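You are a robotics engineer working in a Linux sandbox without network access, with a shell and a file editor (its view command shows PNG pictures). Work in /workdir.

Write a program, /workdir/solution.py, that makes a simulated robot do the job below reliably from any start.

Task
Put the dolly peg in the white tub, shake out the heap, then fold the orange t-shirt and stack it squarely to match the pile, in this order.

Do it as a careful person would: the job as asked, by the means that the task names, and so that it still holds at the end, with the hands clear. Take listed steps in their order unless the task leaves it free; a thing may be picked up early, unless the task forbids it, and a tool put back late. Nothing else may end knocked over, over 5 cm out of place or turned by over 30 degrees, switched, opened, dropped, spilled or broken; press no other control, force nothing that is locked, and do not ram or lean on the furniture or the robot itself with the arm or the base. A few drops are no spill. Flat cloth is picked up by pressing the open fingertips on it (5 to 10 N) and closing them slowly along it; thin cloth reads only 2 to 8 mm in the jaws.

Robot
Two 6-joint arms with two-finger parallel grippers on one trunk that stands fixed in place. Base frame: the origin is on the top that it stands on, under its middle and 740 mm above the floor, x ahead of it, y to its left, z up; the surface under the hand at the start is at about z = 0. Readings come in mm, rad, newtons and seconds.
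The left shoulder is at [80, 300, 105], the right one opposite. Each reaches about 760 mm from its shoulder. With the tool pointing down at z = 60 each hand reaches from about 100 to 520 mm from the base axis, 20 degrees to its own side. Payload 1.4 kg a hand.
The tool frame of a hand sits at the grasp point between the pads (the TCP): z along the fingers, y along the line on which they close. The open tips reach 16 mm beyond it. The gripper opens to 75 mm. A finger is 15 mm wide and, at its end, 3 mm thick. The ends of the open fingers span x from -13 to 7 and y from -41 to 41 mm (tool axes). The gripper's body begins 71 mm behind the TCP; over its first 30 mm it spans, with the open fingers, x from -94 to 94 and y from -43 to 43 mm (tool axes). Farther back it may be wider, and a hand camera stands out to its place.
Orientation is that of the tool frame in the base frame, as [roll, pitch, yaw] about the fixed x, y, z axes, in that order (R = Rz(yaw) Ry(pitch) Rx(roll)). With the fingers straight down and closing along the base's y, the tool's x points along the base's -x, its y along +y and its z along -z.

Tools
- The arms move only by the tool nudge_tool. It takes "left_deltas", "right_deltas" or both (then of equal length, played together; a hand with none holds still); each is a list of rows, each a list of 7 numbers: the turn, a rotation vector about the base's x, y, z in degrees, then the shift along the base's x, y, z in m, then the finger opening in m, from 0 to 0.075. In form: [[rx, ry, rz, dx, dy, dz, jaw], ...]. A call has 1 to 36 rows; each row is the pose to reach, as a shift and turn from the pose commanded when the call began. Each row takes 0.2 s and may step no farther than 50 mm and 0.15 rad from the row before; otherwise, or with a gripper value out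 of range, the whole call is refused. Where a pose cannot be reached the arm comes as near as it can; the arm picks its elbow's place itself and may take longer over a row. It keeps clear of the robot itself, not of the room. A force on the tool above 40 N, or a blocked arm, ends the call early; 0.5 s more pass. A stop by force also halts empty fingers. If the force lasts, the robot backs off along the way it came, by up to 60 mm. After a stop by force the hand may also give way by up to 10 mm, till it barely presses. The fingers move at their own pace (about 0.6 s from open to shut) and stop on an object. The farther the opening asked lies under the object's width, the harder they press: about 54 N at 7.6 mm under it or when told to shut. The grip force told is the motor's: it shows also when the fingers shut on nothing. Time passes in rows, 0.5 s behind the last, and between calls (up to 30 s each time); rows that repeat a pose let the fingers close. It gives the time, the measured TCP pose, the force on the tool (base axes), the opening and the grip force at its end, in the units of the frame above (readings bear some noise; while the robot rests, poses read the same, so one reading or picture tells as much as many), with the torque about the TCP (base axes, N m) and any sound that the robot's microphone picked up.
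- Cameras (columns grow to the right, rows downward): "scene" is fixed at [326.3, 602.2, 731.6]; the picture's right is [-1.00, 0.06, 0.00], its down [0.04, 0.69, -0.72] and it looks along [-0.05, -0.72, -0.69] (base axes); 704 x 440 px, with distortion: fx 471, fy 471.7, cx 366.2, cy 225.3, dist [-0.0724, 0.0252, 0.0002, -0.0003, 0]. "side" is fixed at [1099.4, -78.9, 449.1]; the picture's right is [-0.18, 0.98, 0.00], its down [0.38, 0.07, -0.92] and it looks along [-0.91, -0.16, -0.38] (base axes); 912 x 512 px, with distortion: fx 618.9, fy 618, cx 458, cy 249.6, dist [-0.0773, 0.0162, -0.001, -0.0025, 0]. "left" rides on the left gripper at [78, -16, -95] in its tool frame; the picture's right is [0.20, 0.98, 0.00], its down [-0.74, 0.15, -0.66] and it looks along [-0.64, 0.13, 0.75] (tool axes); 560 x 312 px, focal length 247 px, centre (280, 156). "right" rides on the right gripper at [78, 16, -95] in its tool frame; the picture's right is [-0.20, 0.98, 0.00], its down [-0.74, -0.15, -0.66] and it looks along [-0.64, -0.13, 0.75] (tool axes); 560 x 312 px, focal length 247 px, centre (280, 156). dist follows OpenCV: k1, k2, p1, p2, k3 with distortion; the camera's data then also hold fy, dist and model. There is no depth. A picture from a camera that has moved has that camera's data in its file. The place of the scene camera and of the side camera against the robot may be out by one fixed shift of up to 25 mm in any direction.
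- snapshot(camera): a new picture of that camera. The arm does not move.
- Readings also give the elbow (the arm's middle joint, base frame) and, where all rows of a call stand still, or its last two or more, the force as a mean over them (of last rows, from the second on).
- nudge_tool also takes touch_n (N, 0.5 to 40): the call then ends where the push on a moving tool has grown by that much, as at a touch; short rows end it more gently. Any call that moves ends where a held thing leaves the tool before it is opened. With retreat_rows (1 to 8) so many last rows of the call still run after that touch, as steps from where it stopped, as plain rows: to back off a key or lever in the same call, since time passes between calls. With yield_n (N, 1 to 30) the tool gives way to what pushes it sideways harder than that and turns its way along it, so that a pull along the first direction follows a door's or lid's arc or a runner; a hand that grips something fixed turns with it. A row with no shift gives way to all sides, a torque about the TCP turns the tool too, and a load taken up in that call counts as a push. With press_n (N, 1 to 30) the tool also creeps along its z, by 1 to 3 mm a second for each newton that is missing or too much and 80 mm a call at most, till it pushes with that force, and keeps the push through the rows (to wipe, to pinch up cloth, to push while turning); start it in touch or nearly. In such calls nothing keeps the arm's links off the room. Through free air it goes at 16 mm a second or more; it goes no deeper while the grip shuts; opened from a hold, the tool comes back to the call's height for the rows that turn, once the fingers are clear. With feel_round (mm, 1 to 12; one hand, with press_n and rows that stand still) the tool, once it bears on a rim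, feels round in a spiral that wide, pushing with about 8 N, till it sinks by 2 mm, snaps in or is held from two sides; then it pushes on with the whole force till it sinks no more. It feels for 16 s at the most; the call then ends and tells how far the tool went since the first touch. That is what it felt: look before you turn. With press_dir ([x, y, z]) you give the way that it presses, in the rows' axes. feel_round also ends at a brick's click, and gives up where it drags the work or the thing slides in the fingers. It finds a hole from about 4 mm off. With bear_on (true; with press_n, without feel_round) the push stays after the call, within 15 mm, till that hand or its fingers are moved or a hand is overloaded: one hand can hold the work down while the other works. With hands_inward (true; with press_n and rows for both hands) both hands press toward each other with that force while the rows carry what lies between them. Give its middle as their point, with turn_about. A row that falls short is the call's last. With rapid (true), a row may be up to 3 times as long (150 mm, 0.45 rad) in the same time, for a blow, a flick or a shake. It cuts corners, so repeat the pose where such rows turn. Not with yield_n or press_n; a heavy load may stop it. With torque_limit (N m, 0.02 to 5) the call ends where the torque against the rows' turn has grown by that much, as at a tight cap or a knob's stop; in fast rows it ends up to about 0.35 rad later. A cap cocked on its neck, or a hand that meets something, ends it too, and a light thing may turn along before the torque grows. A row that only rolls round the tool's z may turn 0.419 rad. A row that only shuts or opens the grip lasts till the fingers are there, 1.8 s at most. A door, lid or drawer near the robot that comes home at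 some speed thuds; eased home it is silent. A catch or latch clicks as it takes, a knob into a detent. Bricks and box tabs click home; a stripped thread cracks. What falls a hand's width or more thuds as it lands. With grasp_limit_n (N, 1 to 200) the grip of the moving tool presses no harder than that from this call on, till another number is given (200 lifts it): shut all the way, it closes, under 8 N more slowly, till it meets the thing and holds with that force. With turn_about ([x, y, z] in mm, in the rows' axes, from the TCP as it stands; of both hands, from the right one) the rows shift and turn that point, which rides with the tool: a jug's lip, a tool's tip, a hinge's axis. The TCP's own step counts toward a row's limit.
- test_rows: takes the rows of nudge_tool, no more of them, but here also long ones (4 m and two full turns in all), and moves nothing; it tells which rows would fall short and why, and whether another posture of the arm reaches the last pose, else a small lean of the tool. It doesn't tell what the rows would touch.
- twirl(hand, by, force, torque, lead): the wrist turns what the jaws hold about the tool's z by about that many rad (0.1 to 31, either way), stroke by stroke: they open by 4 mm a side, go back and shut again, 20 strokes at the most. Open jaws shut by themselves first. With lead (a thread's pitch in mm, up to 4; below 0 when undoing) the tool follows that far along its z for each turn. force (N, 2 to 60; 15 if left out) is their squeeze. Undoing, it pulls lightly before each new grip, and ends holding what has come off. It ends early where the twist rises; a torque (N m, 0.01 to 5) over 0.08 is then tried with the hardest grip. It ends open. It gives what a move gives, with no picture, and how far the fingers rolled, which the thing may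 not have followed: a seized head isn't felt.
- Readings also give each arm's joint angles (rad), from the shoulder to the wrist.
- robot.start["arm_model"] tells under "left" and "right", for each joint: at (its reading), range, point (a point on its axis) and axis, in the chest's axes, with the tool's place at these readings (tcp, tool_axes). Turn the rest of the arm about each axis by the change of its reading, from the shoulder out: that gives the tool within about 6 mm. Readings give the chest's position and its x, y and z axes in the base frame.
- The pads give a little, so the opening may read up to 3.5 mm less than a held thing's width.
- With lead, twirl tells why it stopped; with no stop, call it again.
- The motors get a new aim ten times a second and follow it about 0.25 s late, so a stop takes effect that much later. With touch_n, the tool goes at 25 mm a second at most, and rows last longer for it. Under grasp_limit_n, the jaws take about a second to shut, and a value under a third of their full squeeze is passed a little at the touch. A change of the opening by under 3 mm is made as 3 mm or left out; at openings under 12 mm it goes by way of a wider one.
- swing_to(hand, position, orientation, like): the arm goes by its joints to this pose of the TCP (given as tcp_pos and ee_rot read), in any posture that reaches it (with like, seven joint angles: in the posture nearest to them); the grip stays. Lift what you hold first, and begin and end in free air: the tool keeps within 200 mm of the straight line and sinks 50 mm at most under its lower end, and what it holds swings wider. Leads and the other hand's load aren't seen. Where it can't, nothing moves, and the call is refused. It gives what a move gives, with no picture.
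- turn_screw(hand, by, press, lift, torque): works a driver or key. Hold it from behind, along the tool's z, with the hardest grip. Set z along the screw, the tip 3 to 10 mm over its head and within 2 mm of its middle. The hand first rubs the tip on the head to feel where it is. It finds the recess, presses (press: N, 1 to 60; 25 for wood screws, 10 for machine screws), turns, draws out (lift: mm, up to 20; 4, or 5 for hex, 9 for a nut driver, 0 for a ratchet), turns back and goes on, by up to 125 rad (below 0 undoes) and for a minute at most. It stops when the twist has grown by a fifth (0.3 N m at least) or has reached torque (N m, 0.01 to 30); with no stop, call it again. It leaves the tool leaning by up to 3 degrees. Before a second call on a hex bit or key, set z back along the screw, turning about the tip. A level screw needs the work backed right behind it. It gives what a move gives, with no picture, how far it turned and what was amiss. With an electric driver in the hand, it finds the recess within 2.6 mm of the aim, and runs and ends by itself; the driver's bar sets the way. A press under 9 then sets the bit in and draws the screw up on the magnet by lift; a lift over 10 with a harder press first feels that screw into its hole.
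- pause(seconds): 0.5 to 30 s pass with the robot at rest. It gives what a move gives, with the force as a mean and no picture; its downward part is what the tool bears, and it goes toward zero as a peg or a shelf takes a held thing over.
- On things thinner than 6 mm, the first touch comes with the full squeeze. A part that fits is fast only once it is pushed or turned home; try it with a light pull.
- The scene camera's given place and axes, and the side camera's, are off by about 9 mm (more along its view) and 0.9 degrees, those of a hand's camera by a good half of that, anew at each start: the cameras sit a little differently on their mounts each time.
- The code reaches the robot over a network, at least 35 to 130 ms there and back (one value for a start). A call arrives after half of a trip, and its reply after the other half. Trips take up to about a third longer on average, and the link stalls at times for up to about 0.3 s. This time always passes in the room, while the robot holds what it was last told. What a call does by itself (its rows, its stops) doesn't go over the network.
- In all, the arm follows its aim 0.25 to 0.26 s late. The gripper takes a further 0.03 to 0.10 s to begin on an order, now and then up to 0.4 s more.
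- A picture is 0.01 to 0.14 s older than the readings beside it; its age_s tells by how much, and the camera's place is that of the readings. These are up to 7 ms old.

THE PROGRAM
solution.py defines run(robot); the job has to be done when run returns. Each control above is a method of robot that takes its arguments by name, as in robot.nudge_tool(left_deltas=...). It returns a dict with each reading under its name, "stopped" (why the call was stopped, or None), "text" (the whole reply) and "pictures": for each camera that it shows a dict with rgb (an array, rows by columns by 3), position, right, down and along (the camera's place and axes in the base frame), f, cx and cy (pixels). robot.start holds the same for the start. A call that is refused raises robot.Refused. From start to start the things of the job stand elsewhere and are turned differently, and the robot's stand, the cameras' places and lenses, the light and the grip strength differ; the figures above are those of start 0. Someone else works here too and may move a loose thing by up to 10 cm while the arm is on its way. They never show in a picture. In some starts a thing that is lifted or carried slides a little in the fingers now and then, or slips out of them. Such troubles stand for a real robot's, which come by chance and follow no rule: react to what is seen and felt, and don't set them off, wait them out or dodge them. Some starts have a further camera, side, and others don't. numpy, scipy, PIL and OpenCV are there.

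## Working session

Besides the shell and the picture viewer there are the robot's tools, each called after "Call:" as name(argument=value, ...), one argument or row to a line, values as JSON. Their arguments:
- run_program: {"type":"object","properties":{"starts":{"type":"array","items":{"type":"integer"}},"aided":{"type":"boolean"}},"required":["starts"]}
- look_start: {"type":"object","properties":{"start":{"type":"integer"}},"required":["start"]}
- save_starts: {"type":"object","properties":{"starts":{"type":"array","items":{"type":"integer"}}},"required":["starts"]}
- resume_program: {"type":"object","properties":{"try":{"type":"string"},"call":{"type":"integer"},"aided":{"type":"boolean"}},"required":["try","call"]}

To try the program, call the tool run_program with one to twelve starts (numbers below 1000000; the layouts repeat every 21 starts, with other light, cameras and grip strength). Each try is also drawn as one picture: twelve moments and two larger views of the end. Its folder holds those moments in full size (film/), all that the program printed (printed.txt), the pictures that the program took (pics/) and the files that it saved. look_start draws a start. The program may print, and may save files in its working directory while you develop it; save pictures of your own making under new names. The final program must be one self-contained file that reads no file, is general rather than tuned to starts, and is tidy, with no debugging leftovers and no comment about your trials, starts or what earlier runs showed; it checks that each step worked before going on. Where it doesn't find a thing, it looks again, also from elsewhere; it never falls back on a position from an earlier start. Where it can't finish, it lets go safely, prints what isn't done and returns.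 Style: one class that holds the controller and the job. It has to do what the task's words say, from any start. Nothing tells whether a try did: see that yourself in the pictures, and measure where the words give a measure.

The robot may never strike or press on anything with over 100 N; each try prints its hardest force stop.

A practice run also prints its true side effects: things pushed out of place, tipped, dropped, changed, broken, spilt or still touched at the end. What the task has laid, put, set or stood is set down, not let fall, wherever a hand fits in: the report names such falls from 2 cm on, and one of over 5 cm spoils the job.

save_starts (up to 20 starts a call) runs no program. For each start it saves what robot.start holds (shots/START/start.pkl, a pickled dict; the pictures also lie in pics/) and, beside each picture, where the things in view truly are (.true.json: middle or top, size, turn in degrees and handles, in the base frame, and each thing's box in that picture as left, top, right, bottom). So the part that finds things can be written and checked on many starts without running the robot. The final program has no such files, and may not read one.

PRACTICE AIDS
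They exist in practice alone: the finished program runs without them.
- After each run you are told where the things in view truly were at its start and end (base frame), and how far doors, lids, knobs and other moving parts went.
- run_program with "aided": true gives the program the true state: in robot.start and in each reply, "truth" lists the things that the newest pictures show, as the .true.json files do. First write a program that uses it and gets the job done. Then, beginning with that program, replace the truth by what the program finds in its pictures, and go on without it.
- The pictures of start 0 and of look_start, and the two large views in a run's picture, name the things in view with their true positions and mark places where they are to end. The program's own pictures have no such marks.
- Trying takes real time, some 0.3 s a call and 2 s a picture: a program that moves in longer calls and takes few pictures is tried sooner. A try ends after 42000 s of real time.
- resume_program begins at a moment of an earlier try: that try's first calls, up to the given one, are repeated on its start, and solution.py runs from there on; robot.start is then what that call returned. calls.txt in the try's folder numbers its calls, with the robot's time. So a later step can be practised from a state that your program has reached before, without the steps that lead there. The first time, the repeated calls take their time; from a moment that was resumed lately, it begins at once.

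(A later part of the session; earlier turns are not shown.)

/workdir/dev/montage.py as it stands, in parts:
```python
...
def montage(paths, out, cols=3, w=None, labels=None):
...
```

```bash
cd /workdir; cat src/30_vision.py src/40_peg.py
```

```text
    # ---- Cameras ----

    def view(self, hand):
        picture = self.robot.snapshot(camera=hand)['pictures'][hand]
        rgb = cv2.GaussianBlur(picture['rgb'].astype(np.float32), (0, 0), 0.7)
        return {'hand': hand, 'rgb': rgb * self.balance[hand], 'reading': self.reading(hand),
                'shut': self.width(hand) < 1, 'arms': [self.balls(h, self.joints(h)) for h in HANDS]}

    @staticmethod
    def mount(hand, error):
        """Place and axes (right, down, along) of a hand's camera in the tool frame."""
        s = SIDE[hand]
        axes = Job.euler('ZYX', PI / 2 - s * 0.2043, 0, 0) @ Job.euler('ZYX', 0, 0, -0.7168)
        return np.array([78, -16 * s, -95]) + error[9:12], Rotation.from_rotvec(error[6:9]).as_matrix() @ axes

    def camera(self, hand, reading, error):
        point, axes = self.forward(hand, reading + error[:6])
        shift, turn = self.mount(hand, error)
        return point + axes @ shift, axes @ turn

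    def eye(self, view):
        return self.camera(view['hand'], view['reading'], self.error[view['hand']])

    def project(self, view, points):
        centre, axes = self.eye(view)
        seen = (points - centre) @ axes
        pixels = CENTRE + FOCAL * seen[..., :2] / np.maximum(seen[..., 2:], 1)
        return np.where(seen[..., 2:] > 1, pixels, -1e4)

    @staticmethod
    def tint(rgb, plus, minus):
        return (rgb[..., plus] - rgb[..., minus]) / (rgb.sum(-1) + 30)

    def table_edges(self, view):
        """Two points (edge number, column, row) of each table edge that a view shows."""
        green, red = self.tint(view['rgb'], 1, 0), view['rgb'][..., 0]
        level, across, found = np.median(green[green > 0.02]), np.arange(-36, 36, 0.5), []
        (right, left, near), rng = TABLE, np.random.default_rng(0)
        for edge, (first, last, outward) in enumerate((((near, right, 0), (1100, right, 0), (0, -1, 0)),
                                                       ((near, left, 0), (1100, left, 0), (0, 1, 0)),
                                                       ((near, right, 0), (near, left, 0), (-1, 0, 0)))):
            points = np.linspace(first, last, 200)
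            pixels = self.project(view, points)
            inside = (abs(pixels - CENTRE) < CENTRE + 25).all(1)
            if inside.sum() < 5:
                continue
            start, end = pixels[inside][[0, -1]]
            along = (end - start) / np.linalg.norm(end - start)
            normal = np.array([-along[1], along[0]])
            normal *= np.sign(normal @ (self.project(view, points[inside][0] + outward) - start))
            steps = []
            for s in np.arange(0, np.linalg.norm(end - start), 4):
                scan = (start + s * along + across[:, None] * normal - 0.5).T[::-1]
                g, r = (map_coordinates(layer, scan, order=1, cval=np.nan) for layer in (green, red))
                for j in 12 + np.nonzero((g[12:-13] > 0.35 * level) & (g[13:-12] <= 0.35 * level))[0]:
                    if (g[j - 11:j - 4].min() > 0.5 * level and g[j + 5:j + 11].max() < -0.02
                            and r[j:j + 6].max() > r[j - 10:j - 5].mean() + 15):
                        rise = np.clip(np.diff(r[j - 4:j + 5]), 0, None) ** 2
                        steps.append((s, np.average(across[j - 4:j + 4] + 0.25, weights=rise)))
            if len(steps) < 12:
                continue
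            s, off = np.array(steps).T
            pairs = [p for p in rng.choice(len(s), (60, 2)) if abs(s[p[0]] - s[p[1]]) > 15]
            fits = [abs(off - np.polyval(np.polyfit(s[p], off[p], 1), s)) < 1 for p in pairs]
            good = max(fits, key=np.sum, default=s < 0)
            if good.sum() >= 12:
                line = np.polyfit(s[good], off[good], 1)
                for at in s[good].mean() + s[good].std() * np.array([-1, 1]):
                    found.append((edge, *(start + at * along + np.polyval(line, at) * normal)))
        return found

    def find_fingers(self, hand, views):
        """Keeps the outline of the shut fingers, which are dark in every view; gives their tip's pixel."""
        light = np.median([np.maximum(self.tint(v['rgb'], 1, 0) * 12, self.tint(v['rgb'], 0, 2) * 4)
                           for v in views], 0)
        _, labels = cv2.connectedComponents(cv2.morphologyEx(np.uint8(light < 0.45), cv2.MORPH_OPEN, np.ones((2, 2))))
        mask = labels == labels[280, 280]
        rows, columns = np.nonzero(mask[100:, 250:310])
        top = rows < rows.min() + 3
        self.fingers[hand] = cv2.dilate(np.uint8(mask), np.ones((9, 9))) > 0
        return np.array([250.5 + columns[top].mean(), 100.0 + rows.min()])

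    def calibrate(self):
        """Finds the joints' offsets and the cameras' seats from the table's edges and the fingertips."""
        views = []
        self.move(self.shifted(dict.fromkeys(HANDS, 120 * UP)), dict.fromkeys(HANDS, 0.0), step=60)
        for postures in [dict.fromkeys(HANDS, q) for q in CALIBRATION] + SURVEY[:1]:
            self.move(postures, step=90, hold=3)
            views += [self.view(h) for h in HANDS]
        self.fit_calibration(views)

    def fit_calibration(self, views):
        tips, seen = {}, {}
        for hand in HANDS:
            own = [v for v in views if v['hand'] == hand]
            mat = np.median([np.nanmedian(self.from_above(v, v['rgb'])[40:380, 60:450], (0, 1)) for v in own], 0)
            self.balance[hand] = np.float32(MAT / mat)
            for v in own:
                v['rgb'] *= self.balance[hand]
            tips[hand] = self.find_fingers(hand, own)
            seen[hand] = np.array([[*v['reading'], *e] for v in own for e in self.table_edges(v)]).reshape(-1, 9)
        spread = np.r_[np.tile([0.012, 0.01, 0.012, 0.03, 0.03, 0.03, 0.006, 0.006, 0.006, 3, 3, 3], 2), 8, 8, 8, 0.01]

        def misses(x):
            table, turn, out = TABLE + x[24:27], self.euler('ZYX', x[27], 0, 0), []
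            anchors = np.array([[0, table[0], 0], [0, table[1], 0], [table[2], 0, 0]]) @ turn.T
            for hand, error in zip(HANDS, x[:24].reshape(2, 12)):
                shift, axes = self.mount(hand, error)
                tip = (APEX - shift) @ axes
                out.append(CENTRE + FOCAL * tip[:2] / tip[2] - tips[hand])
                edge = seen[hand][:, 6].astype(int)
                centre, axes = self.camera(hand, seen[hand][:, :6], error)
                line = np.einsum('nji,nj->ni', axes, np.cross(anchors[edge] - centre, turn.T[edge // 2]))
                out.append(((line[:, :2] * (seen[hand][:, 7:] - CENTRE)).sum(1) + FOCAL * line[:, 2])
                           / np.hypot(line[:, 0], line[:, 1]))
            return np.concatenate(out)

        x = np.zeros(28)
        for scale in (4.0, 0.7):
            x = least_squares(lambda y: np.r_[np.arcsinh(misses(y) / scale) * scale / 0.7, y / spread],
                              x, x_scale=spread).x
        self.error = dict(zip(HANDS, x[:24].reshape(2, 12)))
        self.table = np.append(TABLE + x[24:27], x[27])
        for hand in HANDS:
            self.goal[hand] = self.command[hand] - self.lead[hand] + self.error[hand][:6]
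        return misses(x)

    def from_above(self, view, layer, height=3.0):
        """A layer of a view, drawn on the map's grid as if all lay at one height; NaN where it is unseen."""
        rows, columns = np.indices(GRID)
        points = np.dstack([ORIGIN[0] + CELL * columns, ORIGIN[1] + CELL * rows, np.full(GRID, height)])
        pixels = np.float32(self.project(view, points) - 0.5)
        return cv2.remap(np.float32(layer), pixels[..., 0], pixels[..., 1], cv2.INTER_LINEAR, borderValue=(np.nan,) * 3)

    def hidden(self, view):
        """The pixels of a view that show the robot itself."""
        rgb, (centre, axes) = view['rgb'], self.eye(view)
        if view['shut']:
            mask = np.uint8(self.fingers[view['hand']])
        else:
            grey = (self.tint(rgb, 1, 0) < 0.03) & (abs(self.tint(rgb, 0, 2)) < 0.15) & (rgb.sum(2) < 330)
            _, labels = cv2.connectedComponents(cv2.morphologyEx(np.uint8(grey), cv2.MORPH_OPEN, np.ones((3, 3))))
            mask = cv2.dilate(np.uint8(np.isin(labels, labels[240:][labels[240:] > 0])), np.ones((7, 7)))
        for hand, balls in zip(HANDS, view['arms']):
            first = 13 if hand == view['hand'] else 0
            for ball, radius in zip(balls[first:], RADII[first:]):
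                depth = (ball - centre) @ axes[:, 2]
                if depth > 0.5 * np.linalg.norm(ball - centre):
                    cv2.circle(mask, np.int32(self.project(view, ball)).tolist(), int(FOCAL * (radius + 12) / depth), 1, -1)
        return mask > 0

    def colours(self, view):
        """Masks of a view for the mat, pale wood, the orange cloth, white and blue."""
        rgb = np.minimum(view['rgb'], 255 * self.balance[view['hand']].min())
        warm, green = self.tint(rgb, 0, 2), self.tint(rgb, 1, 0)
        mat = (green > 0.022) & (abs(warm) < 0.1)
        light = rgb.sum(2) / (np.median(rgb[mat].sum(1)) if mat.sum() > 3000 else 300)
        mat &= light < 1.45
        return {'mat': mat, 'wood': ~mat & (warm > 0.075) & (light > 0.8), 'orange': (warm > 0.15) & (green < -0.01),
                'white': ~mat & (abs(warm) <= 0.075) & (light > 0.75),
                'blue': (warm < -0.1) & (self.tint(rgb, 2, 1) > 0.04)}

    def chart(self, views, kinds, height=3.0):
        """Map of the table: 1 where the views show one of these colours, 0 where not, NaN where unseen."""
        rows, columns = np.indices(GRID)
        x, y = ORIGIN[0] + CELL * columns, ORIGIN[1] + CELL * rows
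        total, weights = np.zeros(GRID), np.zeros(GRID)
        for view in views:
            colours, centre = self.colours(view), self.eye(view)[0]
            shown = np.where(self.hidden(view), np.nan, np.any([colours[k] for k in kinds], 0))
            layer = self.from_above(view, shown, height)
            weight = np.isfinite(layer) / ((x - centre[0]) ** 2 + (y - centre[1]) ** 2 + centre[2] ** 2) ** 2
            total, weights = total + weight * np.nan_to_num(layer), weights + weight
        across = y - self.table[3] * x
        total[(across < self.table[0] + 14) | (across > self.table[1] - 14)] = 0
        return total / np.where(weights > 0, weights, np.nan)

    @staticmethod
    def outlines(chart, least=300.0):
        """Outlines (mm) of the patches of a map, the largest first."""
        found = cv2.findContours(np.uint8(chart > 0.5), cv2.RETR_EXTERNAL, cv2.CHAIN_APPROX_NONE)[0]
        found = [np.float32(ORIGIN + CELL * c[:, 0]) for c in found]
        return sorted((c for c in found if cv2.contourArea(c) > least), key=cv2.contourArea, reverse=True)

    def box(self, outline):
        """Centre, length, width and the heading of the long side of the least rectangle round an outline."""
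        centre, (a, b), angle = cv2.minAreaRect(outline)
        along = (np.radians(angle) + (PI / 2 if b > a else 0)) % PI
        return {'centre': np.array(centre), 'length': max(a, b) + CELL, 'width': min(a, b) + CELL, 'along': along}

    def overlook(self, hand, spot, height, pixel=(280, 70)):
        """A posture from which the camera looks steeply down on a spot and shows it at a pixel."""
        ray = np.append((np.array(pixel) - CENTRE) / FOCAL, 1)
        target, seed = np.append(spot, 0), np.array([0.0, 0.3, 1.2, 1.2, 1.1, 1.6])
        error = np.append(np.zeros(6), self.error[hand][6:])

        def misses(q):
            centre, axes = self.camera(hand, q, error)
            sight = (target - centre) / np.linalg.norm(target - centre)
            return np.r_[(centre - target - height * UP) * [1, 1, 2], 900 * (axes @ ray / np.linalg.norm(ray) - sight),
                         25 * (q - seed)]

        return least_squares(misses, seed, bounds=(LOW + [0.15, 0.15, 0.65, 0.15, 0.15, 0.15], HIGH - 0.15)).x

    def survey(self):
        """Views of the working area from both hands."""
        self.rise(HANDS)
        for hand in list(self.adrift):
            self.regain(hand)
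        views = []
        for postures in SURVEY:
            self.move(postures, dict.fromkeys(HANDS, 0.0), step=90, hold=3)
            views += [self.view(h) for h in HANDS]
        return views

    # ---- The peg and the tub ----

    def find_peg(self, views):
        for outline in self.outlines(self.chart(views, ['wood'], 9.0)):
            peg = self.box(outline)
            if 70 < peg['length'] < 150 and peg['width'] < 38:
                return peg
        return None

    def find_tub(self, views):
        white = cv2.morphologyEx(np.nan_to_num(self.chart(views, ['white'], 24.0)), cv2.MORPH_OPEN, np.ones((3, 3)))
        for outline in self.outlines(white, 3000):
            tub = self.box(outline)
            if 120 < tub['length'] < 190 and 85 < tub['width'] < 145 and cv2.contourArea(cv2.convexHull(outline)) > 11000:
                return tub
        return None

    def search(self, name, find, spot=None, height=330.0):
        """Looks for a thing with the right hand: above the spot where it was last seen, then over the table."""
        spots = [] if spot is None else [spot]
        for spot in spots + [(x, y) for x in (500, 700, 300) for y in (-260, -60)]:
            self.rise(['right'])
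            views = []
            for pixel in ((160, 110), (400, 110)):
                self.move({'right': self.overlook('right', spot, height, pixel)}, step=90, hold=3)
                views.append(self.view('right'))
            thing = find(views)
            if thing is not None:
                return thing
        raise RuntimeError(f'the {name} was not found')

    def across(self, thing, height):
        """The right hand's posture at a height over a long thing, to close across it."""
        outward = self.heading(thing['centre'] - [BASE_X, -BASE_Y])
        heading = thing['along'] + PI * (np.cos(thing['along'] - outward) > 0.25)
        return self.posture('right', np.append(thing['centre'], height), self.tool(heading))

    def take_peg(self, peg):
        """Closes the right hand on the peg; gives the tool's height at the grasp, or None."""
        self.move({'right': self.across(peg, 150.0)}, {'right': 75.0}, step=90)
        for _ in range(4):
            self.move({'right': self.across(peg, 100.0)}, hold=2)
            seen = self.find_peg([self.view('right')])
            if seen is None or np.linalg.norm(seen['centre'] - peg['centre']) > 120:
                return None
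            moved, peg = np.linalg.norm(seen['centre'] - peg['centre']), seen
            if moved < 12:
                break
        self.move({'right': self.across(peg, 70.0)}, {'right': 36.0}, rows=2, hold=1)
        self.settle(['right'])
        self.touch_down({'right': self.across(peg, TIP + 14)}, 22.0)
        self.move(self.shifted({'right': (self.place('right')[2] + 2 - self.aim('right')[0][2]) * UP}))
        self.send({'right': [self.command['right']] * 3}, {'right': [0.0] * 3}, grasp_limit_n=25)
        height = self.place('right')[2]
        self.rise(['right'], 110.0)
        return height if 8 < self.width('right') < 24 else None

    def put_peg_in_tub(self):
        tub = self.search('tub', self.find_tub)
        peg = None
        for _ in range(5):
            peg = self.search('peg', self.find_peg, None if peg is None else peg['centre'])
            if np.linalg.norm(peg['centre'] - tub['centre']) < 45:
                return tub
            height = self.take_peg(peg)
            if height is not None:
                tub = self.search('tub', self.find_tub, tub['centre'])
                self.move({'right': self.across(tub, 150.0)}, step=60)
                self.move({'right': self.across(tub, 95.0)})
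                self.settle(['right'])
                if self.width('right') > 8:
                    self.touch_down({'right': self.across(tub, height + 18)}, 18.0)
                    self.set_jaws({'right': 30.0})
                    peg = tub
            self.rise(['right'])
            self.send({'right': [self.command['right']]}, {'right': [0.0]}, grasp_limit_n=200)
            tub = self.search('tub', self.find_tub, tub['centre'])
        raise RuntimeError('the peg did not get into the tub')
```

```bash
cd /workdir; cat src/50_cloth.py src/60_unfold.py src/70_fold.py
```

```text
    # ---- Handling cloth ----

    def cloth(self, views):
        """The outline of the orange shirt."""
        found = self.outlines(self.chart(views, ['orange'], 5.0), 4000)
        if not found:
            raise RuntimeError('the shirt was not found')
        return found[0]

    def spot(self, hand, tip, out, offset, closing, lean=(0.0, 0.0)):
        """A grasp at an offset from a tip of the outline; out leads off the cloth, closing is the fingers' line."""
        natural = self.heading(tip - [BASE_X, SIDE[hand] * BASE_Y]) + PI - 0.45 * SIDE[hand]
        camera = self.heading(closing) + PI / 2
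        camera += PI * (np.cos(camera - natural) < 0)
        return {'tip': np.array(tip, float), 'out': out / np.linalg.norm(out), 'offset': offset,
                'axes': self.leaning(self.tool(camera), lean)}

    @staticmethod
    def leaning(axes, lean):
        """Tool axes tipped so that the fingers point toward a level vector, by its length in rad."""
        return Rotation.from_rotvec([lean[1], -lean[0], 0]).as_matrix() @ axes

    def fingertips(self, hand):
        point, axes = self.aim(hand)
        return point + TIP * axes[:, 2]

    def grasps(self, spots):
        return self.postures({h: np.append(s['tip'] + s['offset'], 0) for h, s in spots.items()},
                             {h: s['axes'] for h, s in spots.items()}, level=True, ahead=TIP)

    def refind(self, hand, spot):
        """Finds the tip of a spot anew from close by."""
        chart = self.chart([self.view(hand)], ['orange'], 5.0)
        rim = (chart > 0.5) & (cv2.dilate(np.uint8(chart <= 0.5), np.ones((3, 3))) > 0)
        points = ORIGIN + CELL * np.argwhere(rim)[:, ::-1] - spot['tip']
        points = points[np.linalg.norm(points, axis=1) < 40]
        if len(points) >= 10:
            score = points @ spot['out'] - (points @ spot['out'][::-1].dot(np.diag([-1, 1]))) ** 2 / 80
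            shift = points[score > score.max() - 1.5].mean(0)
            if np.linalg.norm(shift) < 35:
                spot['tip'] = spot['tip'] + shift
                return
        raise Mishap('the cloth is not where it was seen')

    def give(self, hand):
        """How far a command must lie under the table for each newton of push."""
        slope = (self.forward(hand, self.goal[hand] + 1e-3 * np.eye(6))[0][:, 2] - self.aim(hand)[0][2]) / 1e-3
        return 0.65 * (slope ** 2 / STIFFNESS).sum()

    def press(self, hands, force):
        """Makes hands that touch the table push on it with a force."""
        self.move(self.shifted({h: (self.place(h)[2] - self.aim(h)[0][2] - force * self.give(h)) * UP for h in hands}))

    def pinch(self, spots, opening=45.0):
        """Presses open fingertips on the cloth, closes them along it and lifts it a little."""
        def raised(height):
            return self.shifted(dict.fromkeys(spots, height * UP), grasps)

        grasps = self.grasps(spots)
        high, low = raised(130), raised(55)
        self.move({h: [high[h], low[h]] for h in spots}, dict.fromkeys(spots, 75.0), step=70, hold=2)
        for hand, spot in spots.items():
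            self.refind(hand, spot)
        grasps = self.grasps(spots)
        self.move(raised(35), dict.fromkeys(spots, opening), rows=2, hold=1)
        self.touch_down(raised(14), 22.0)
        self.press(spots, 7.0)
        self.move({h: self.goal[h] for h in spots}, dict.fromkeys(spots, 0.0), rows=5, hold=2)
        self.carry(raised(25))

    def carry(self, ways, step=45.0, hold=0):
        """Moves hands that hold cloth."""
        self.move(ways, step=step, hold=hold)
        if min(self.width(h) for h in ways) < 0.4:
            raise Mishap('the cloth is not in the fingers')

    def course(self, waypoints, axes=None):
        """Postures that take the fingertips through waypoints (each a point for every hand).

        The tools keep near to the axes, which are given once or for each waypoint, else near to their present ones.
        """
        near, ways = self.goal, {h: [] for h in waypoints[0]}
        axes = axes or {h: self.aim(h)[1] for h in ways}
        for points, wanted in zip(waypoints, axes if isinstance(axes, list) else [axes] * len(waypoints)):
            near = self.postures(points, wanted, near=near, ahead=TIP)
            for hand in ways:
                ways[hand].append(near[hand])
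        return ways

    def release(self, away):
        """Lets go of cloth that lies on the table and leaves by the given shifts."""
        self.set_jaws(dict.fromkeys(away, 40.0))
        self.move(self.shifted({h: np.append(shift, 45.0) for h, shift in away.items()}))

    @staticmethod
    def pair(x, y, z, span):
        return {h: np.array([x, y + SIDE[h] * span / 2, z]) for h in HANDS}

    def stretch(self):
        """Draws the hands apart until the cloth between them is taut; gives their distance."""
        for _ in range(16):
            span = self.place('left')[1] - self.place('right')[1]
            if self.aim('left')[0][1] - self.aim('right')[0][1] > span + 15:
                break
            self.carry(self.shifted({h: np.array([0, 13.0 * SIDE[h], 0]) for h in HANDS}))
        return span

    def shake(self):
        high = {h: self.goal[h] for h in HANDS}
        low = self.shifted(dict.fromkeys(HANDS, np.array([-30.0, 0, -70])))
        self.carry({h: [low[h], low[h], high[h], high[h]] * 2 for h in HANDS}, step=140)

    # ---- Shaking out and spreading ----

    def tip_spot(self, hand, tip, centre):
        out = (tip - centre) / np.linalg.norm(tip - centre)
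        return self.spot(hand, tip, out, -self.INSET * out, out if self.SCOOP else out[::-1] * [-1, 1])

    def shake_out(self, outline):
        """Takes the cloth by its two farthest tips, shakes it and lays it down."""
        hull = cv2.convexHull(outline)[:, 0].astype(float)
        apart = np.linalg.norm(hull[:, None] - hull, axis=-1)
        left, right = sorted(hull[list(np.unravel_index(apart.argmax(), apart.shape))], key=lambda p: -p[1] - 0.3 * p[0])
        if apart.max() > 350:
            self.pinch({'left': self.tip_spot('left', left, right), 'right': self.tip_spot('right', right, left)})
        else:
            self.move({'right': PARK}, step=90)
            self.pinch({'left': self.tip_spot('left', left, right)}, self.OPENING)
            toward = np.array([480.0, 160.0]) - right
            left = right + 390 * toward / np.linalg.norm(toward)
            self.carry(self.course([{'left': np.append(left, 60)}]))
            self.move({'right': SURVEY[1]['right']}, step=90, hold=3)
            outline = self.cloth([self.view('right')])
            right = outline[np.linalg.norm(outline - left, axis=1).argmax()]
            self.pinch({'right': self.tip_spot('right', right, left)}, self.OPENING)
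        span = np.linalg.norm(self.place('left') - self.place('right'))
        outward = {h: self.tool(SIDE[h] * PI / 2, 0.3) for h in HANDS}
        self.carry(self.course([{h: self.place(h) + 110 * UP for h in HANDS}, self.pair(330, 60, 440, span)], outward), step=70)
        span = self.stretch()
        self.shake()
        self.carry(self.course([self.pair(x, 60, z, span) for x, z in ((540, 335), (520, 265), (390, 135), (250, 30), (200, 12))], outward))
        self.release({h: np.array([0, 20.0 * SIDE[h]]) for h in HANDS})

    def find_hem(self, outline):
        """The corners (left, right; seen with the neck ahead) of the hem where it lies flat, or None."""
        points = outline.astype(float)
        corners = [int(np.linalg.norm(points - c, axis=1).argmin()) for c in cv2.approxPolyDP(outline, 5, True)[:, 0]]
        best, least = None, 1.0
        for first in corners:
            ring = np.roll(points, -first, 0) - points[first]
            for last in (np.array(corners) - first) % len(points):
                width = np.linalg.norm(ring[last])
                if not (240 < width < 350 and 45 < last < len(ring) - 90):
                    continue
                along = ring[last] / width
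                inward = np.array([along[1], -along[0]])
                sides = np.array([ring[-45], ring[last + 45] - ring[last]])
                sides /= np.linalg.norm(sides, axis=1)[:, None]
                fault = (abs(ring[:last] @ inward).max() / 28) ** 2 + ((1 - sides @ inward) / 0.3).sum()
                if fault < least:
                    best, least = (points[first] + ring[last], points[first]), fault
        return best

    def spread(self, hem):
        """Takes the shirt by the corners of its hem, shakes it and lays it down with the neck far."""
        along = (hem[0] - hem[1]) / np.linalg.norm(hem[0] - hem[1])
        inward = np.array([along[1], -along[0]])
        spots = {}
        for hand, tip in zip(HANDS, sorted(hem, key=lambda p: -p[1])):
            side = along * np.sign((2 * tip - hem[0] - hem[1]) @ along)
            spots[hand] = self.spot(hand, tip, side - inward, 16 * inward - 26 * side, along)
        self.pinch(spots)
        span = np.linalg.norm(self.place('left') - self.place('right')) - 30
        outward = {h: self.tool(SIDE[h] * PI / 2, 0.3) for h in HANDS}
        self.carry(self.course([self.pair(380, 80, 200, span), self.pair(330, 80, 470, span)], outward), step=70)
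        span = self.stretch()
        self.shake()
        self.carry(self.course([self.pair(x, 80, z, span) for x, z in self.LAY], outward))
        self.release({h: np.array([0, 20.0 * SIDE[h]]) for h in HANDS})

    # ---- Folding ----

    def measure(self, outline):
        """The frame of a shirt that lies with its neck far: the hem's middle, the axes (left, ahead), the outline in them."""
        points, turn = outline.astype(float), 0.0
        for _ in range(3):
            axes = np.array([self.unit(turn + PI / 2), self.unit(turn)])
            u, v = axes @ points.T
            collar = np.mean([points[(v + 0.15 * side * u).argmax()] for side in (1, -1)], 0)
            band = (v > v.min() + 60) & (v < v.min() + 160)
            middle = (u[band].min() + u[band].max()) / 2
            sides = [np.median(u[band & side]) for side in (u > middle, u < middle)]
            turn = self.heading(collar - np.array([np.mean(sides), v.min() + 110]) @ axes)
        hem = np.median(v[(v < v.min() + 60) & (abs(u - middle) < 70)])
        return {'origin': np.array([np.mean(sides), hem]) @ axes, 'axes': axes, 'u': u - np.mean(sides), 'v': v - hem,
                'width': sides[0] - sides[1], 'length': collar @ axes[1] - hem}

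    @staticmethod
    def edge(shirt, side, v):
        """How far to a side the outline lies at a distance from the hem."""
        return (side * shirt['u'][abs(shirt['v'] - v) < 4]).max()

    def turn_over(self, ends, swing, height=0.7):
        """Carries the held edge in an arc to its ends, tipping the tools back toward the fold by an angle."""
        starts, waypoints, axes = {h: self.fingertips(h)[:2] for h in ends}, [], []
        for part in np.linspace(0, 1, 7)[2:]:
            waypoints.append({})
            axes.append({})
            for hand, end in ends.items():
                way = end - starts[hand]
                z = height * np.linalg.norm(way) / 2 * np.sin(PI * part) + 14 * part
                waypoints[-1][hand] = np.append(starts[hand] + way * (1 - np.cos(PI * part)) / 2, z)
                axes[-1][hand] = self.leaning(self.aim(hand)[1], -swing * part * way / np.linalg.norm(way))
        self.carry(self.course(waypoints, axes), step=30, hold=1)
        self.set_jaws(dict.fromkeys(ends, 25.0))
        away = {h: np.append(ends[h] - starts[h], 0) / np.linalg.norm(ends[h] - starts[h]) for h in ends}
        first = self.shifted({h: 25 * away[h] + 8 * UP for h in ends})
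        second = self.shifted({h: 35 * away[h] + 70 * UP for h in ends})
        self.move({h: [first[h], second[h]] for h in ends})

    def fold_in(self, shirt, hand, u, v, line, slant=0.0):
        """Folds the point of the outline at u, v over the back, across a line that far from the middle."""
        out, ahead = shirt['axes'] * [[SIDE[hand]], [1]]
        spot = self.spot(hand, shirt['origin'] + u * out + v * ahead, out + slant * ahead, -22 * out - 30 * slant * ahead, out)
        self.pinch({hand: spot}, 30.0)
        held = spot['tip'] + spot['offset'] - 15 * out
        self.turn_over({hand: held - (2 * ((held - shirt['origin']) @ out - line) - self.LOSS) * out}, self.SWING)

    def fold_sides(self, shirt):
        for hand, other in (HANDS[::-1], HANDS):
            self.move({other: PARK}, step=90)
            u, v = SIDE[hand] * shirt['u'], shirt['v']
            sleeve = np.where(v > 250, u + 0.5 * v, 0).argmax()
            self.fold_in(shirt, hand, u[sleeve], v[sleeve], 92, 0.5)
            self.fold_in(shirt, hand, self.edge(shirt, SIDE[hand], 60), 60, 92)

    def fold_hem(self, shirt, length):
        """Folds the hem's end up over the back, leaving a length to the collar."""
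        (left, ahead), spots, ends = shirt['axes'], {}, {}
        for hand in HANDS:
            out = SIDE[hand] * left
            corner = (SIDE[hand] * shirt['u'] - shirt['v']).argmax()
            tip = shirt['origin'] + shirt['u'][corner] * left + shirt['v'][corner] * ahead
            grasp = shirt['origin'] + (self.edge(shirt, SIDE[hand], 45) - 20) * out + 32 * ahead
            spots[hand] = self.spot(hand, tip, out - ahead, grasp - tip, ahead, -0.35 * out)
        self.pinch(spots, 40.0)
        for hand, spot in spots.items():
            held = spot['tip'] + spot['offset'] + 20 * ahead
            ends[hand] = held + (2 * (shirt['length'] - length - (held - shirt['origin']) @ ahead) - 10) * ahead
        self.turn_over(ends, 0.0)
```

```bash
cd /workdir; cat solution.py | tail -40; cat dev/base.py dev/last.sh dev/sv.py dev/ed.py; ls runs | tail -20; ls runs/019*; cat runs/019*/printed.txt
```

```text
import sys; sys.path.insert(0,'/workdir/dev')
from base import *
def run(robot):
    j=Dev(robot,('015_start1',150)); j.LOSS=8; j.SWING=0.7
    def look():
        s=j.measure(j.cloth(j.survey())); j.log('shirt',j.n,I(s['origin']),s['axes'][1],s['width'],s['length']); return s
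    try:
        j.fold_sides(look()); j.fold_hem(look(),226); j.survey(); j.snap('side')
    except RuntimeError as e: print(e); j.snap('scene','side')
    j.store()
"""development wrapper: builds Job from src/, logs, stores state for resuming"""
import sys,glob,os,time,pickle,copy
sys.path.insert(0,'/workdir/dev')
SRC=''.join(open(f).read() for f in sorted(glob.glob('/workdir/src/*.py')))
exec(compile(SRC,'job','exec'))
np.set_printoptions(precision=2,suppress=True,linewidth=200)
def I(v): return '('+','.join(str(int(round(float(a)))) for a in v)+')'
def V(*a): return np.array(a,float)
def startno(): return int(os.getcwd().split('start')[-1].split('_')[0])
def P(f): return pickle.load(open(f,'rb'))
class Tap:
    """counts and logs the robot's calls"""
    def __init__(s,robot,job): s.r=robot; s.job=job; s.start=robot.start; s.Refused=robot.Refused
    def __getattr__(s,name):
        def call(**kw):
            j=s.job; j.store(); r=getattr(s.r,name)(**kw); j.n+=1; j.truth=r.get('truth') or j.truth
            if name=='snapshot':
                c=kw['camera']; pic=dict(r['pictures'][c]); cv2.imwrite(f'p{j.n:03d}_{c}.png',pic['rgb'][...,::-1])
                pic.update(balance=j.balance.get(c),arms=[j.balls(h,j.joints(h)) for h in HANDS],cam=c,truth=r.get('truth'),error=copy.deepcopy(j.error),reading={h:j.reading(h) for h in HANDS},jaw={h:j.width(h) for h in HANDS}); pickle.dump(pic,open(f'p{j.n:03d}_{c}.pkl','wb'))
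            elif name!='nudge_tool': j.log(f'[{j.n}] {name}',r['text'][:200].replace('\n',' '))
            return r
        return call
class Dev(Job):
    SKIP=('robot','state','out','t0','hist','truth')
    def __init__(s,robot,resume=None):
        s.n=0; s.truth=robot.start.get('truth'); s.t0=time.time(); s.out=open('log.txt','w',buffering=1); s.hist={}; s.fresh=False
        Job.__init__(s,Tap(robot,s))
        if resume:
            s.__dict__.update(P(f'/workdir/runs/{resume[0]}/st{resume[1]:03d}.pkl'))
    def store(s):
        d={k:v for k,v in s.__dict__.items() if k not in s.SKIP and k!='SKIP'}; pickle.dump(d,open(f'st{s.n:03d}.pkl','wb'))
    def log(s,*a): print(*a,file=s.out)
    def send(s,commands,jaws,**o):
        try: Job.send(s,commands,jaws,**o)
        finally: s.note(commands)
    def note(s,commands):
        r=s.state; f=sys._getframe(2); names=[]
        while f and len(names)<2:
            if f.f_code.co_name not in('move','<dictcomp>','run','g','carry'): names.append(f.f_code.co_name)
            if f.f_code.co_name=='run': break
            f=f.f_back
        txt=f"[{s.n}] {'<'.join(names)} t={r['time_s']:.0f}/{time.time()-s.t0:.0f} {r['stopped'] or ''}"
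        for h in commands: txt+=f" |{h[0]} {I(s.place(h))} e{I(s.place(h)-s.aim(h)[0])} F{I(r[h+'_contact_force'])} w={r[h+'_grip_width']}"
        s.log(txt)
        for l in r['text'].split('\n'):
            if not l.startswith(('left_','right_','time_s','chest','left joints','right joints')): s.log('     >',l)
        with open('dyn.pkl','ab') as o: pickle.dump((s.n,{h:(s.command[h],s.reading(h),r[h+'_contact_force'],r[h+'_wrist_torque'],s.lead[h]) for h in commands}),o)
    def refind(s,h,spot):
        t=spot['tip'].copy()
        try: Job.refind(s,h,spot)
        finally: s.log('    refind',h,I(t),I(spot['tip']-t))
    def watch(s,*names):
        for name in names:
            def g(*a,name=name,f=getattr(s,name),**k):
                try: return f(*a,**k)
                finally: s.log('    after',name); s.snap('scene'); s.shirt()
            setattr(s,name,g); s.SKIP=s.SKIP+(name,)
    def snap(s,*cams):
        for c in cams:
            try: s.robot.snapshot(camera=c)
            except s.robot.Refused: pass
    def shirt(s):
        for t in (s.truth or []):
            if t['name'].startswith('orange'): s.log('    own',*map(I,t['own_corners']),'neck',I(t['neck']),'open',t['lies_open'],'top',t['top_z'],'box',*map(I,t['corners'])); return t
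def offline(run,call=None):
    j=Job.__new__(Job); f=sorted(glob.glob(f'/workdir/runs/{run}/st*.pkl'))[-1] if call is None else f'/workdir/runs/{run}/st{call:03d}.pkl'
    j.__dict__.update(P(f)); j.log=print; return j
def asview(f):
    p=P(f); h=p['cam']; return {'hand':h,'rgb':cv2.GaussianBlur(p['rgb'].astype(np.float32),(0,0),0.7)*np.float32(p.get('balance',1)),'reading':p['reading'][h],'shut':p['jaw'][h]<1,'truth':p['truth'],'arms':p.get('arms',[])}
def variant():
    """takes the next entry of /workdir/queue.txt"""
    import fcntl
    with open('/workdir/queue.txt','r+') as f:
        fcntl.flock(f,fcntl.LOCK_EX); l=f.read().strip().split('\n'); f.seek(0); f.truncate(); f.write('\n'.join(l[1:])+'\n')
    print(l[0]); return eval('dict('+l[0]+')')
#!/bin/bash
# last.sh [first call]: logs of the newest batch
cd /workdir; date +%T; n=$(ls runs | tail -1 | cut -c1-3)
for r in runs/${RUN:-$n}_*${K}; do echo "== $r"; awk -v a=${1:-0} '/^\[[0-9]+\]/{n=substr($1,2)+0} n>=a' $r/log.txt | grep -E -e "${G:-.}" | cut -c1-${W:-170}; tail -n 6 $r/printed.txt | cut -c1-200; done
"""sv.py run:call ... : fused survey (4 views ending at or before call) with outline"""
import sys; sys.path.insert(0,'/workdir/dev')
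from show import *
def views(run,call=999,n=4):
    fs=[f for f in sorted(glob.glob(f'/workdir/runs/{run}/p*.pkl')) if int(f.split('/')[-1][1:4])<=call and f.endswith(('left.pkl','right.pkl'))]
    return [asview(f) for f in fs[-n:]]
def fused(j,vs,z=5):
    r,c=np.indices(GRID); x,y=ORIGIN[0]+CELL*c,ORIGIN[1]+CELL*r; tot=np.zeros(GRID+(3,)); W=np.zeros(GRID)
    for v in vs:
        e=j.eye(v)[0]; im=j.from_above(v,np.where(j.hidden(v)[...,None],np.nan,v['rgb']),z); w=np.isfinite(im[...,0])/((x-e[0])**2+(y-e[1])**2+e[2]**2)**6*1e30
        tot+=np.nan_to_num(im)*w[...,None]; W+=w
    return tot/np.maximum(W,1e-30)[...,None]
if __name__=='__main__':
    ims=[]; k=float(os.environ.get('S',1)); X=eval(os.environ.get('X','(60,720)')); Y=eval(os.environ.get('Y','(-340,400)'))
    for a in sys.argv[1:]:
        run,call,n=(a.split(':')+['',''])[:3]; j=offline(run); vs=views(run,int(call or 999),int(n or 4))
        try: o=j.cloth(vs); hem=j.find_hem(o) or []
        except RuntimeError: o=np.zeros((1,2)); hem=[]
        ims.append(disp(fused(j,vs),X,Y,k,vs[-1]['truth'],hem,[o] if os.environ.get('O') else []))
    montage(ims,'/workdir/view/a.png',min(len(ims),max(1,1650//ims[0].shape[1])),None,sys.argv[1:])
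def sub(f,a,b):
    f=f if f.startswith(('/','dev','sol')) else '/workdir/src/'+[g for g in sorted(__import__('os').listdir('/workdir/src')) if g.startswith(f)][0]
    s=open(f).read(); assert s.count(a)==1,(f,s.count(a),a); open(f,'w').write(s.replace(a,b))
def method(f,name,text):
    """replaces (or appends) a method"""
    import re,os
    f='/workdir/src/'+[g for g in sorted(os.listdir('/workdir/src')) if g.startswith(f)][0]
    s=open(f).read(); m=re.search(r'(    @staticmethod\n)?    def '+name+r'\(.*?(?=\n    (def |@|# -)|\Z)',s,re.S)
    text=text.strip('\n')+'\n' if text else ''
    s=s[:m.start()]+text+s[m.end()+(0 if text else 1):] if m else s+'\n'+text
    open(f,'w').write(s)
013_start16
013_start17
013_start3
013_start5
014_start0
014_start1
014_start17
014_start2
014_start3
014_start4
015_start0
015_start1
015_start17
015_start2
015_start3
015_start4
016_start1
017_start1
018_start1
019_start1
calls.txt
dyn.pkl
film
film.png
log.txt
p152_left.pkl
p152_left.png
p153_right.pkl
p153_right.png
p155_left.pkl
p155_left.png
p156_right.pkl
p156_right.png
p159_right.pkl
p159_right.png
p169_right.pkl
p169_right.png
p170_scene.pkl
p170_scene.png
p171_side.pkl
p171_side.png
pics
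printed.txt
solution.py
st150.pkl
st151.pkl
st152.pkl
st153.pkl
st154.pkl
st155.pkl
st156.pkl
st157.pkl
st158.pkl
st159.pkl
st160.pkl
st161.pkl
st162.pkl
st163.pkl
st164.pkl
st165.pkl
st166.pkl
st167.pkl
st168.pkl
st169.pkl
st170.pkl
st171.pkl
the cloth is not where it was seen
```

```bash
cd /workdir; cat runs/019_start1/log.txt | cut -c1-200; cat dev/montage.py dev/show.py
```

```text
[151] survey<look t=173/1  |l (333,246,363) e(-2,0,2) F(1,0,3) w=0.0 |r (335,-117,331) e(1,-2,-7) F(0,0,0) w=0.0
[154] survey<look t=176/4  |l (384,230,306) e(-1,0,-5) F(-3,-1,-4) w=0.0 |r (340,-212,307) e(1,1,1) F(0,1,-2) w=0.0
shirt 156 (133,66) [0.99 0.1 ] 307.402025902588 442.9953908697036
[157] fold_sides t=177/6  |l (229,367,335) e(-5,-6,0) F(0,-1,3) w=0.0
[158] pinch<fold_in t=180/8  |r (466,-124,70) e(-7,2,-1) F(-7,-2,-2) w=75.0
    refind right (490,-146) (-3,-3)
[160] pinch<fold_in t=182/9  |r (466,-129,55) e(-4,-1,4) F(-8,-3,-2) w=30.1
[161] touch_down<pinch t=183/16  |r (463,-129,20) e(-7,-1,12) F(5,3,8) w=30.1
[162] press<pinch t=184/20  |r (463,-129,20) e(-7,-1,14) F(6,3,8) w=30.1
[163] pinch<fold_in t=187/40  |r (465,-126,21) e(-5,2,14) F(4,2,8) w=2.2
[164] pinch<fold_in t=188/45  |r (473,-123,49) e(4,5,8) F(-4,-1,-1) w=2.2
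[165] turn_over<fold_in t=192/70  |r (436,124,32) e(2,4,6) F(0,-3,0) w=2.2
[166] set_jaws<turn_over t=193/77  |r (439,129,38) e(5,9,12) F(-4,-6,-1) w=25.3
[167] turn_over<fold_in t=194/84  |r (434,159,92) e(3,4,-5) F(0,0,-1) w=25.3
[168] pinch<fold_in t=197/86  |r (208,-56,71) e(1,2,0) F(-1,0,2) w=74.8
    refind right (209,-80) (0,0)
import sys, cv2, numpy as np
def montage(paths, out, cols=3, w=None, labels=None):
    ims=[]
    for i,p in enumerate(paths):
        im=cv2.imread(p) if isinstance(p,str) else p.copy()
        if im is None: im=np.zeros((100,160,3),np.uint8)
        if w: im=cv2.resize(im,(w,int(im.shape[0]*w/im.shape[1])),interpolation=cv2.INTER_AREA if w<im.shape[1] else cv2.INTER_CUBIC)
        lab=labels[i] if labels else (p[-40:] if isinstance(p,str) else str(i))
        cv2.putText(im,lab,(4,14),0,0.45,(0,0,0),3); cv2.putText(im,lab,(4,14),0,0.45,(255,255,0),1)
        ims.append(im)
    H=max(i.shape[0] for i in ims); W=max(i.shape[1] for i in ims)
    rows=(len(ims)+cols-1)//cols
    M=np.zeros((rows*H,cols*W,3),np.uint8)
    for i,im in enumerate(ims):
        r,c=divmod(i,cols); M[r*H:r*H+im.shape[0],c*W:c*W+im.shape[1]]=im
    cv2.imwrite(out,M)
if __name__=='__main__':
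    montage(sys.argv[4:],sys.argv[1],int(sys.argv[2]),int(sys.argv[3]) or None)
"""show.py z x0,x1 y0,y1 scale files... : rectified views (x up, y left) with truth"""
import sys; sys.path.insert(0,'/workdir/dev')
from base import *
from montage import montage
def disp(im,x=(0,998),y=(-420,418),k=1,truth=None,marks=(),lines=()):
    im=np.nan_to_num(im); im=np.uint8(np.clip(im if im.ndim==3 else np.dstack([im*255]*3),0,255))
    im=im[int((y[0]+420)/2):int((y[1]+420)/2)+1,int(x[0]/2):int(x[1]/2)+1].transpose(1,0,2)[::-1,::-1,::-1]
    im=cv2.resize(im,None,fx=k,fy=k,interpolation=cv2.INTER_CUBIC).copy()
    px=lambda p:(int(((y[1]-p[1])/2+.5)*k),int(((x[1]-p[0])/2+.5)*k))
    for X in range(0,1000,100):
        cv2.putText(im,str(X),(1,px((X,0))[1]+4),0,0.33,(255,255,0),1)
        for Y in range(-400,401,100): cv2.drawMarker(im,px((X,Y)),(255,255,255),0,4,1)
    for Y in range(-400,401,100): cv2.putText(im,str(Y),(px((0,Y))[0]-10,im.shape[0]-3),0,0.33,(255,255,0),1)
    for t in truth or []:
        if 'own_corners' in t:
            for c in t['own_corners']+[t['neck']]: cv2.circle(im,px(c),3,(255,0,255),1)
        elif 'centre' in t and t['centre'][2]>-10:
            R=Job.euler('ZYX',np.radians(t['yaw']),0,0)[:2,:2]; c=np.array([[1,1],[1,-1],[-1,-1],[-1,1]])*np.array(t['size'][:2])/2@R.T+t['centre'][:2]
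            cv2.polylines(im,[np.array([px(p) for p in c])],True,(0,0,255),1)
    for m in marks: cv2.drawMarker(im,px(m),(255,0,0),1,9,2)
    for l in lines: cv2.polylines(im,[np.array([px(p) for p in l])],True,(255,0,0),1)
    return im
def draw(f,z,x,y,k):
    j=offline(f.split('/')[-2]); v=asview(f)
    return disp(j.from_above(v,v['rgb'],z),x,y,k,v['truth'])
if __name__=='__main__':
    a=sys.argv; ims=[draw(f,float(a[1]),eval(a[2]),eval(a[3]),float(a[4])) for f in a[5:]]
    montage(ims,'/workdir/view/a.png',min(len(ims),max(1,1650//ims[0].shape[1])),None,[f[-24:-4] for f in a[5:]])
```

View /workdir/runs/019_start1/film.png

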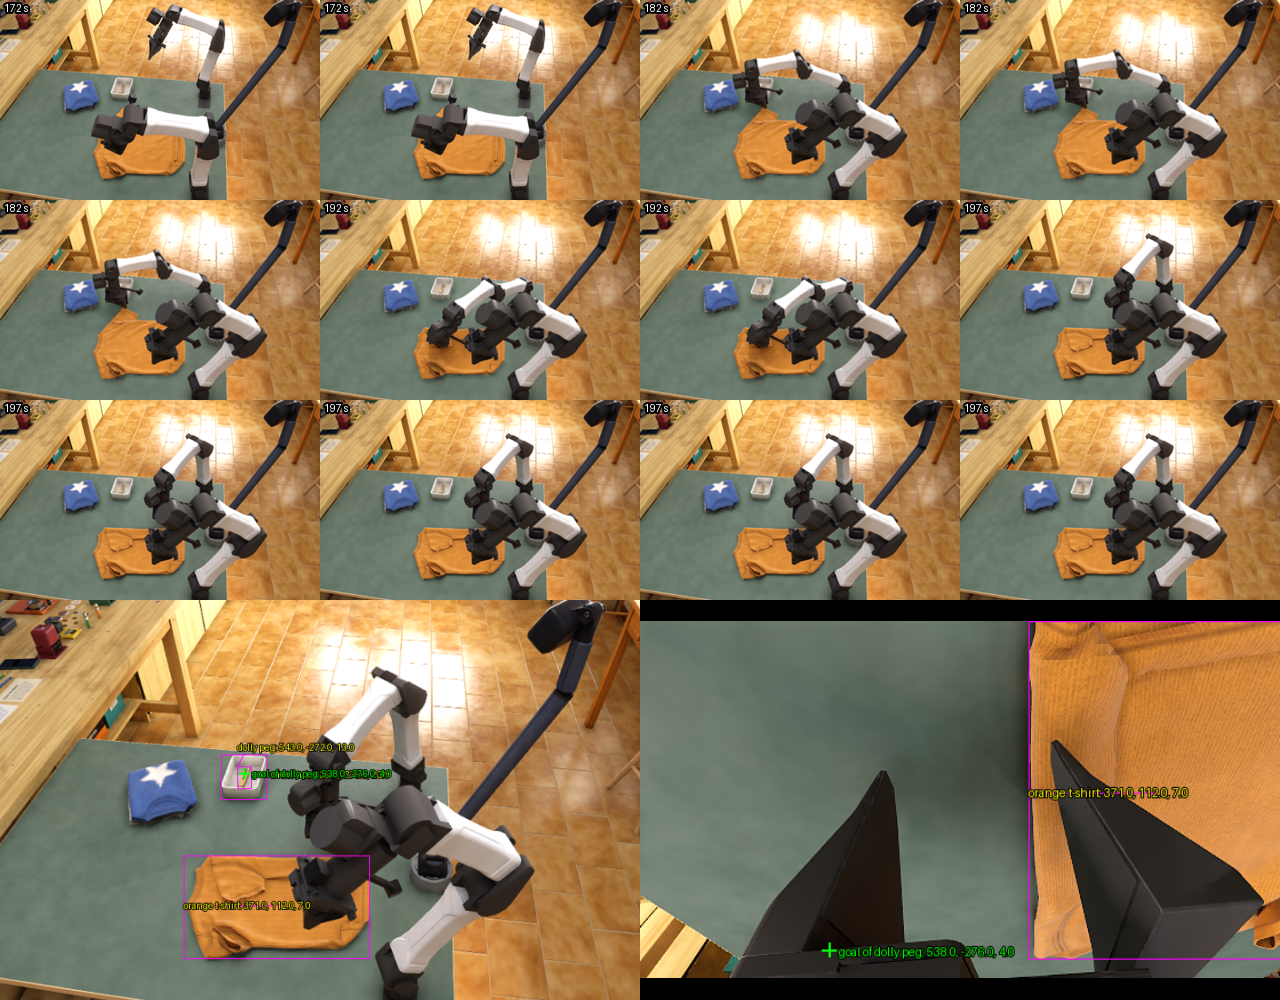

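```bash
cd /workdir; python3 - <<'E'
import cv2,sys
sys.path.insert(0,'dev')
from montage import montage
r='runs/019_start1/'
a=cv2.imread(r+'p170_scene.png')[120:400,100:520]; b=cv2.imread(r+'p171_side.png')[150:420,250:800]
montage([cv2.resize(a,None,fx=2,fy=2,interpolation=cv2.INTER_CUBIC),cv2.resize(b,None,fx=1.5,fy=1.5,interpolation=cv2.INTER_CUBIC),r+'p159_right.png',r+'p169_right.png'],'view/a.png',2)
E
S=1.6 python3 - <<'E'
import os,sys
E
cp view/a.png view/b.png; S=1.8 X="(80,640)" Y="(-220,340)" O=1 python3 dev/sv.py 019_start1:156
```

```text
(no output)
```

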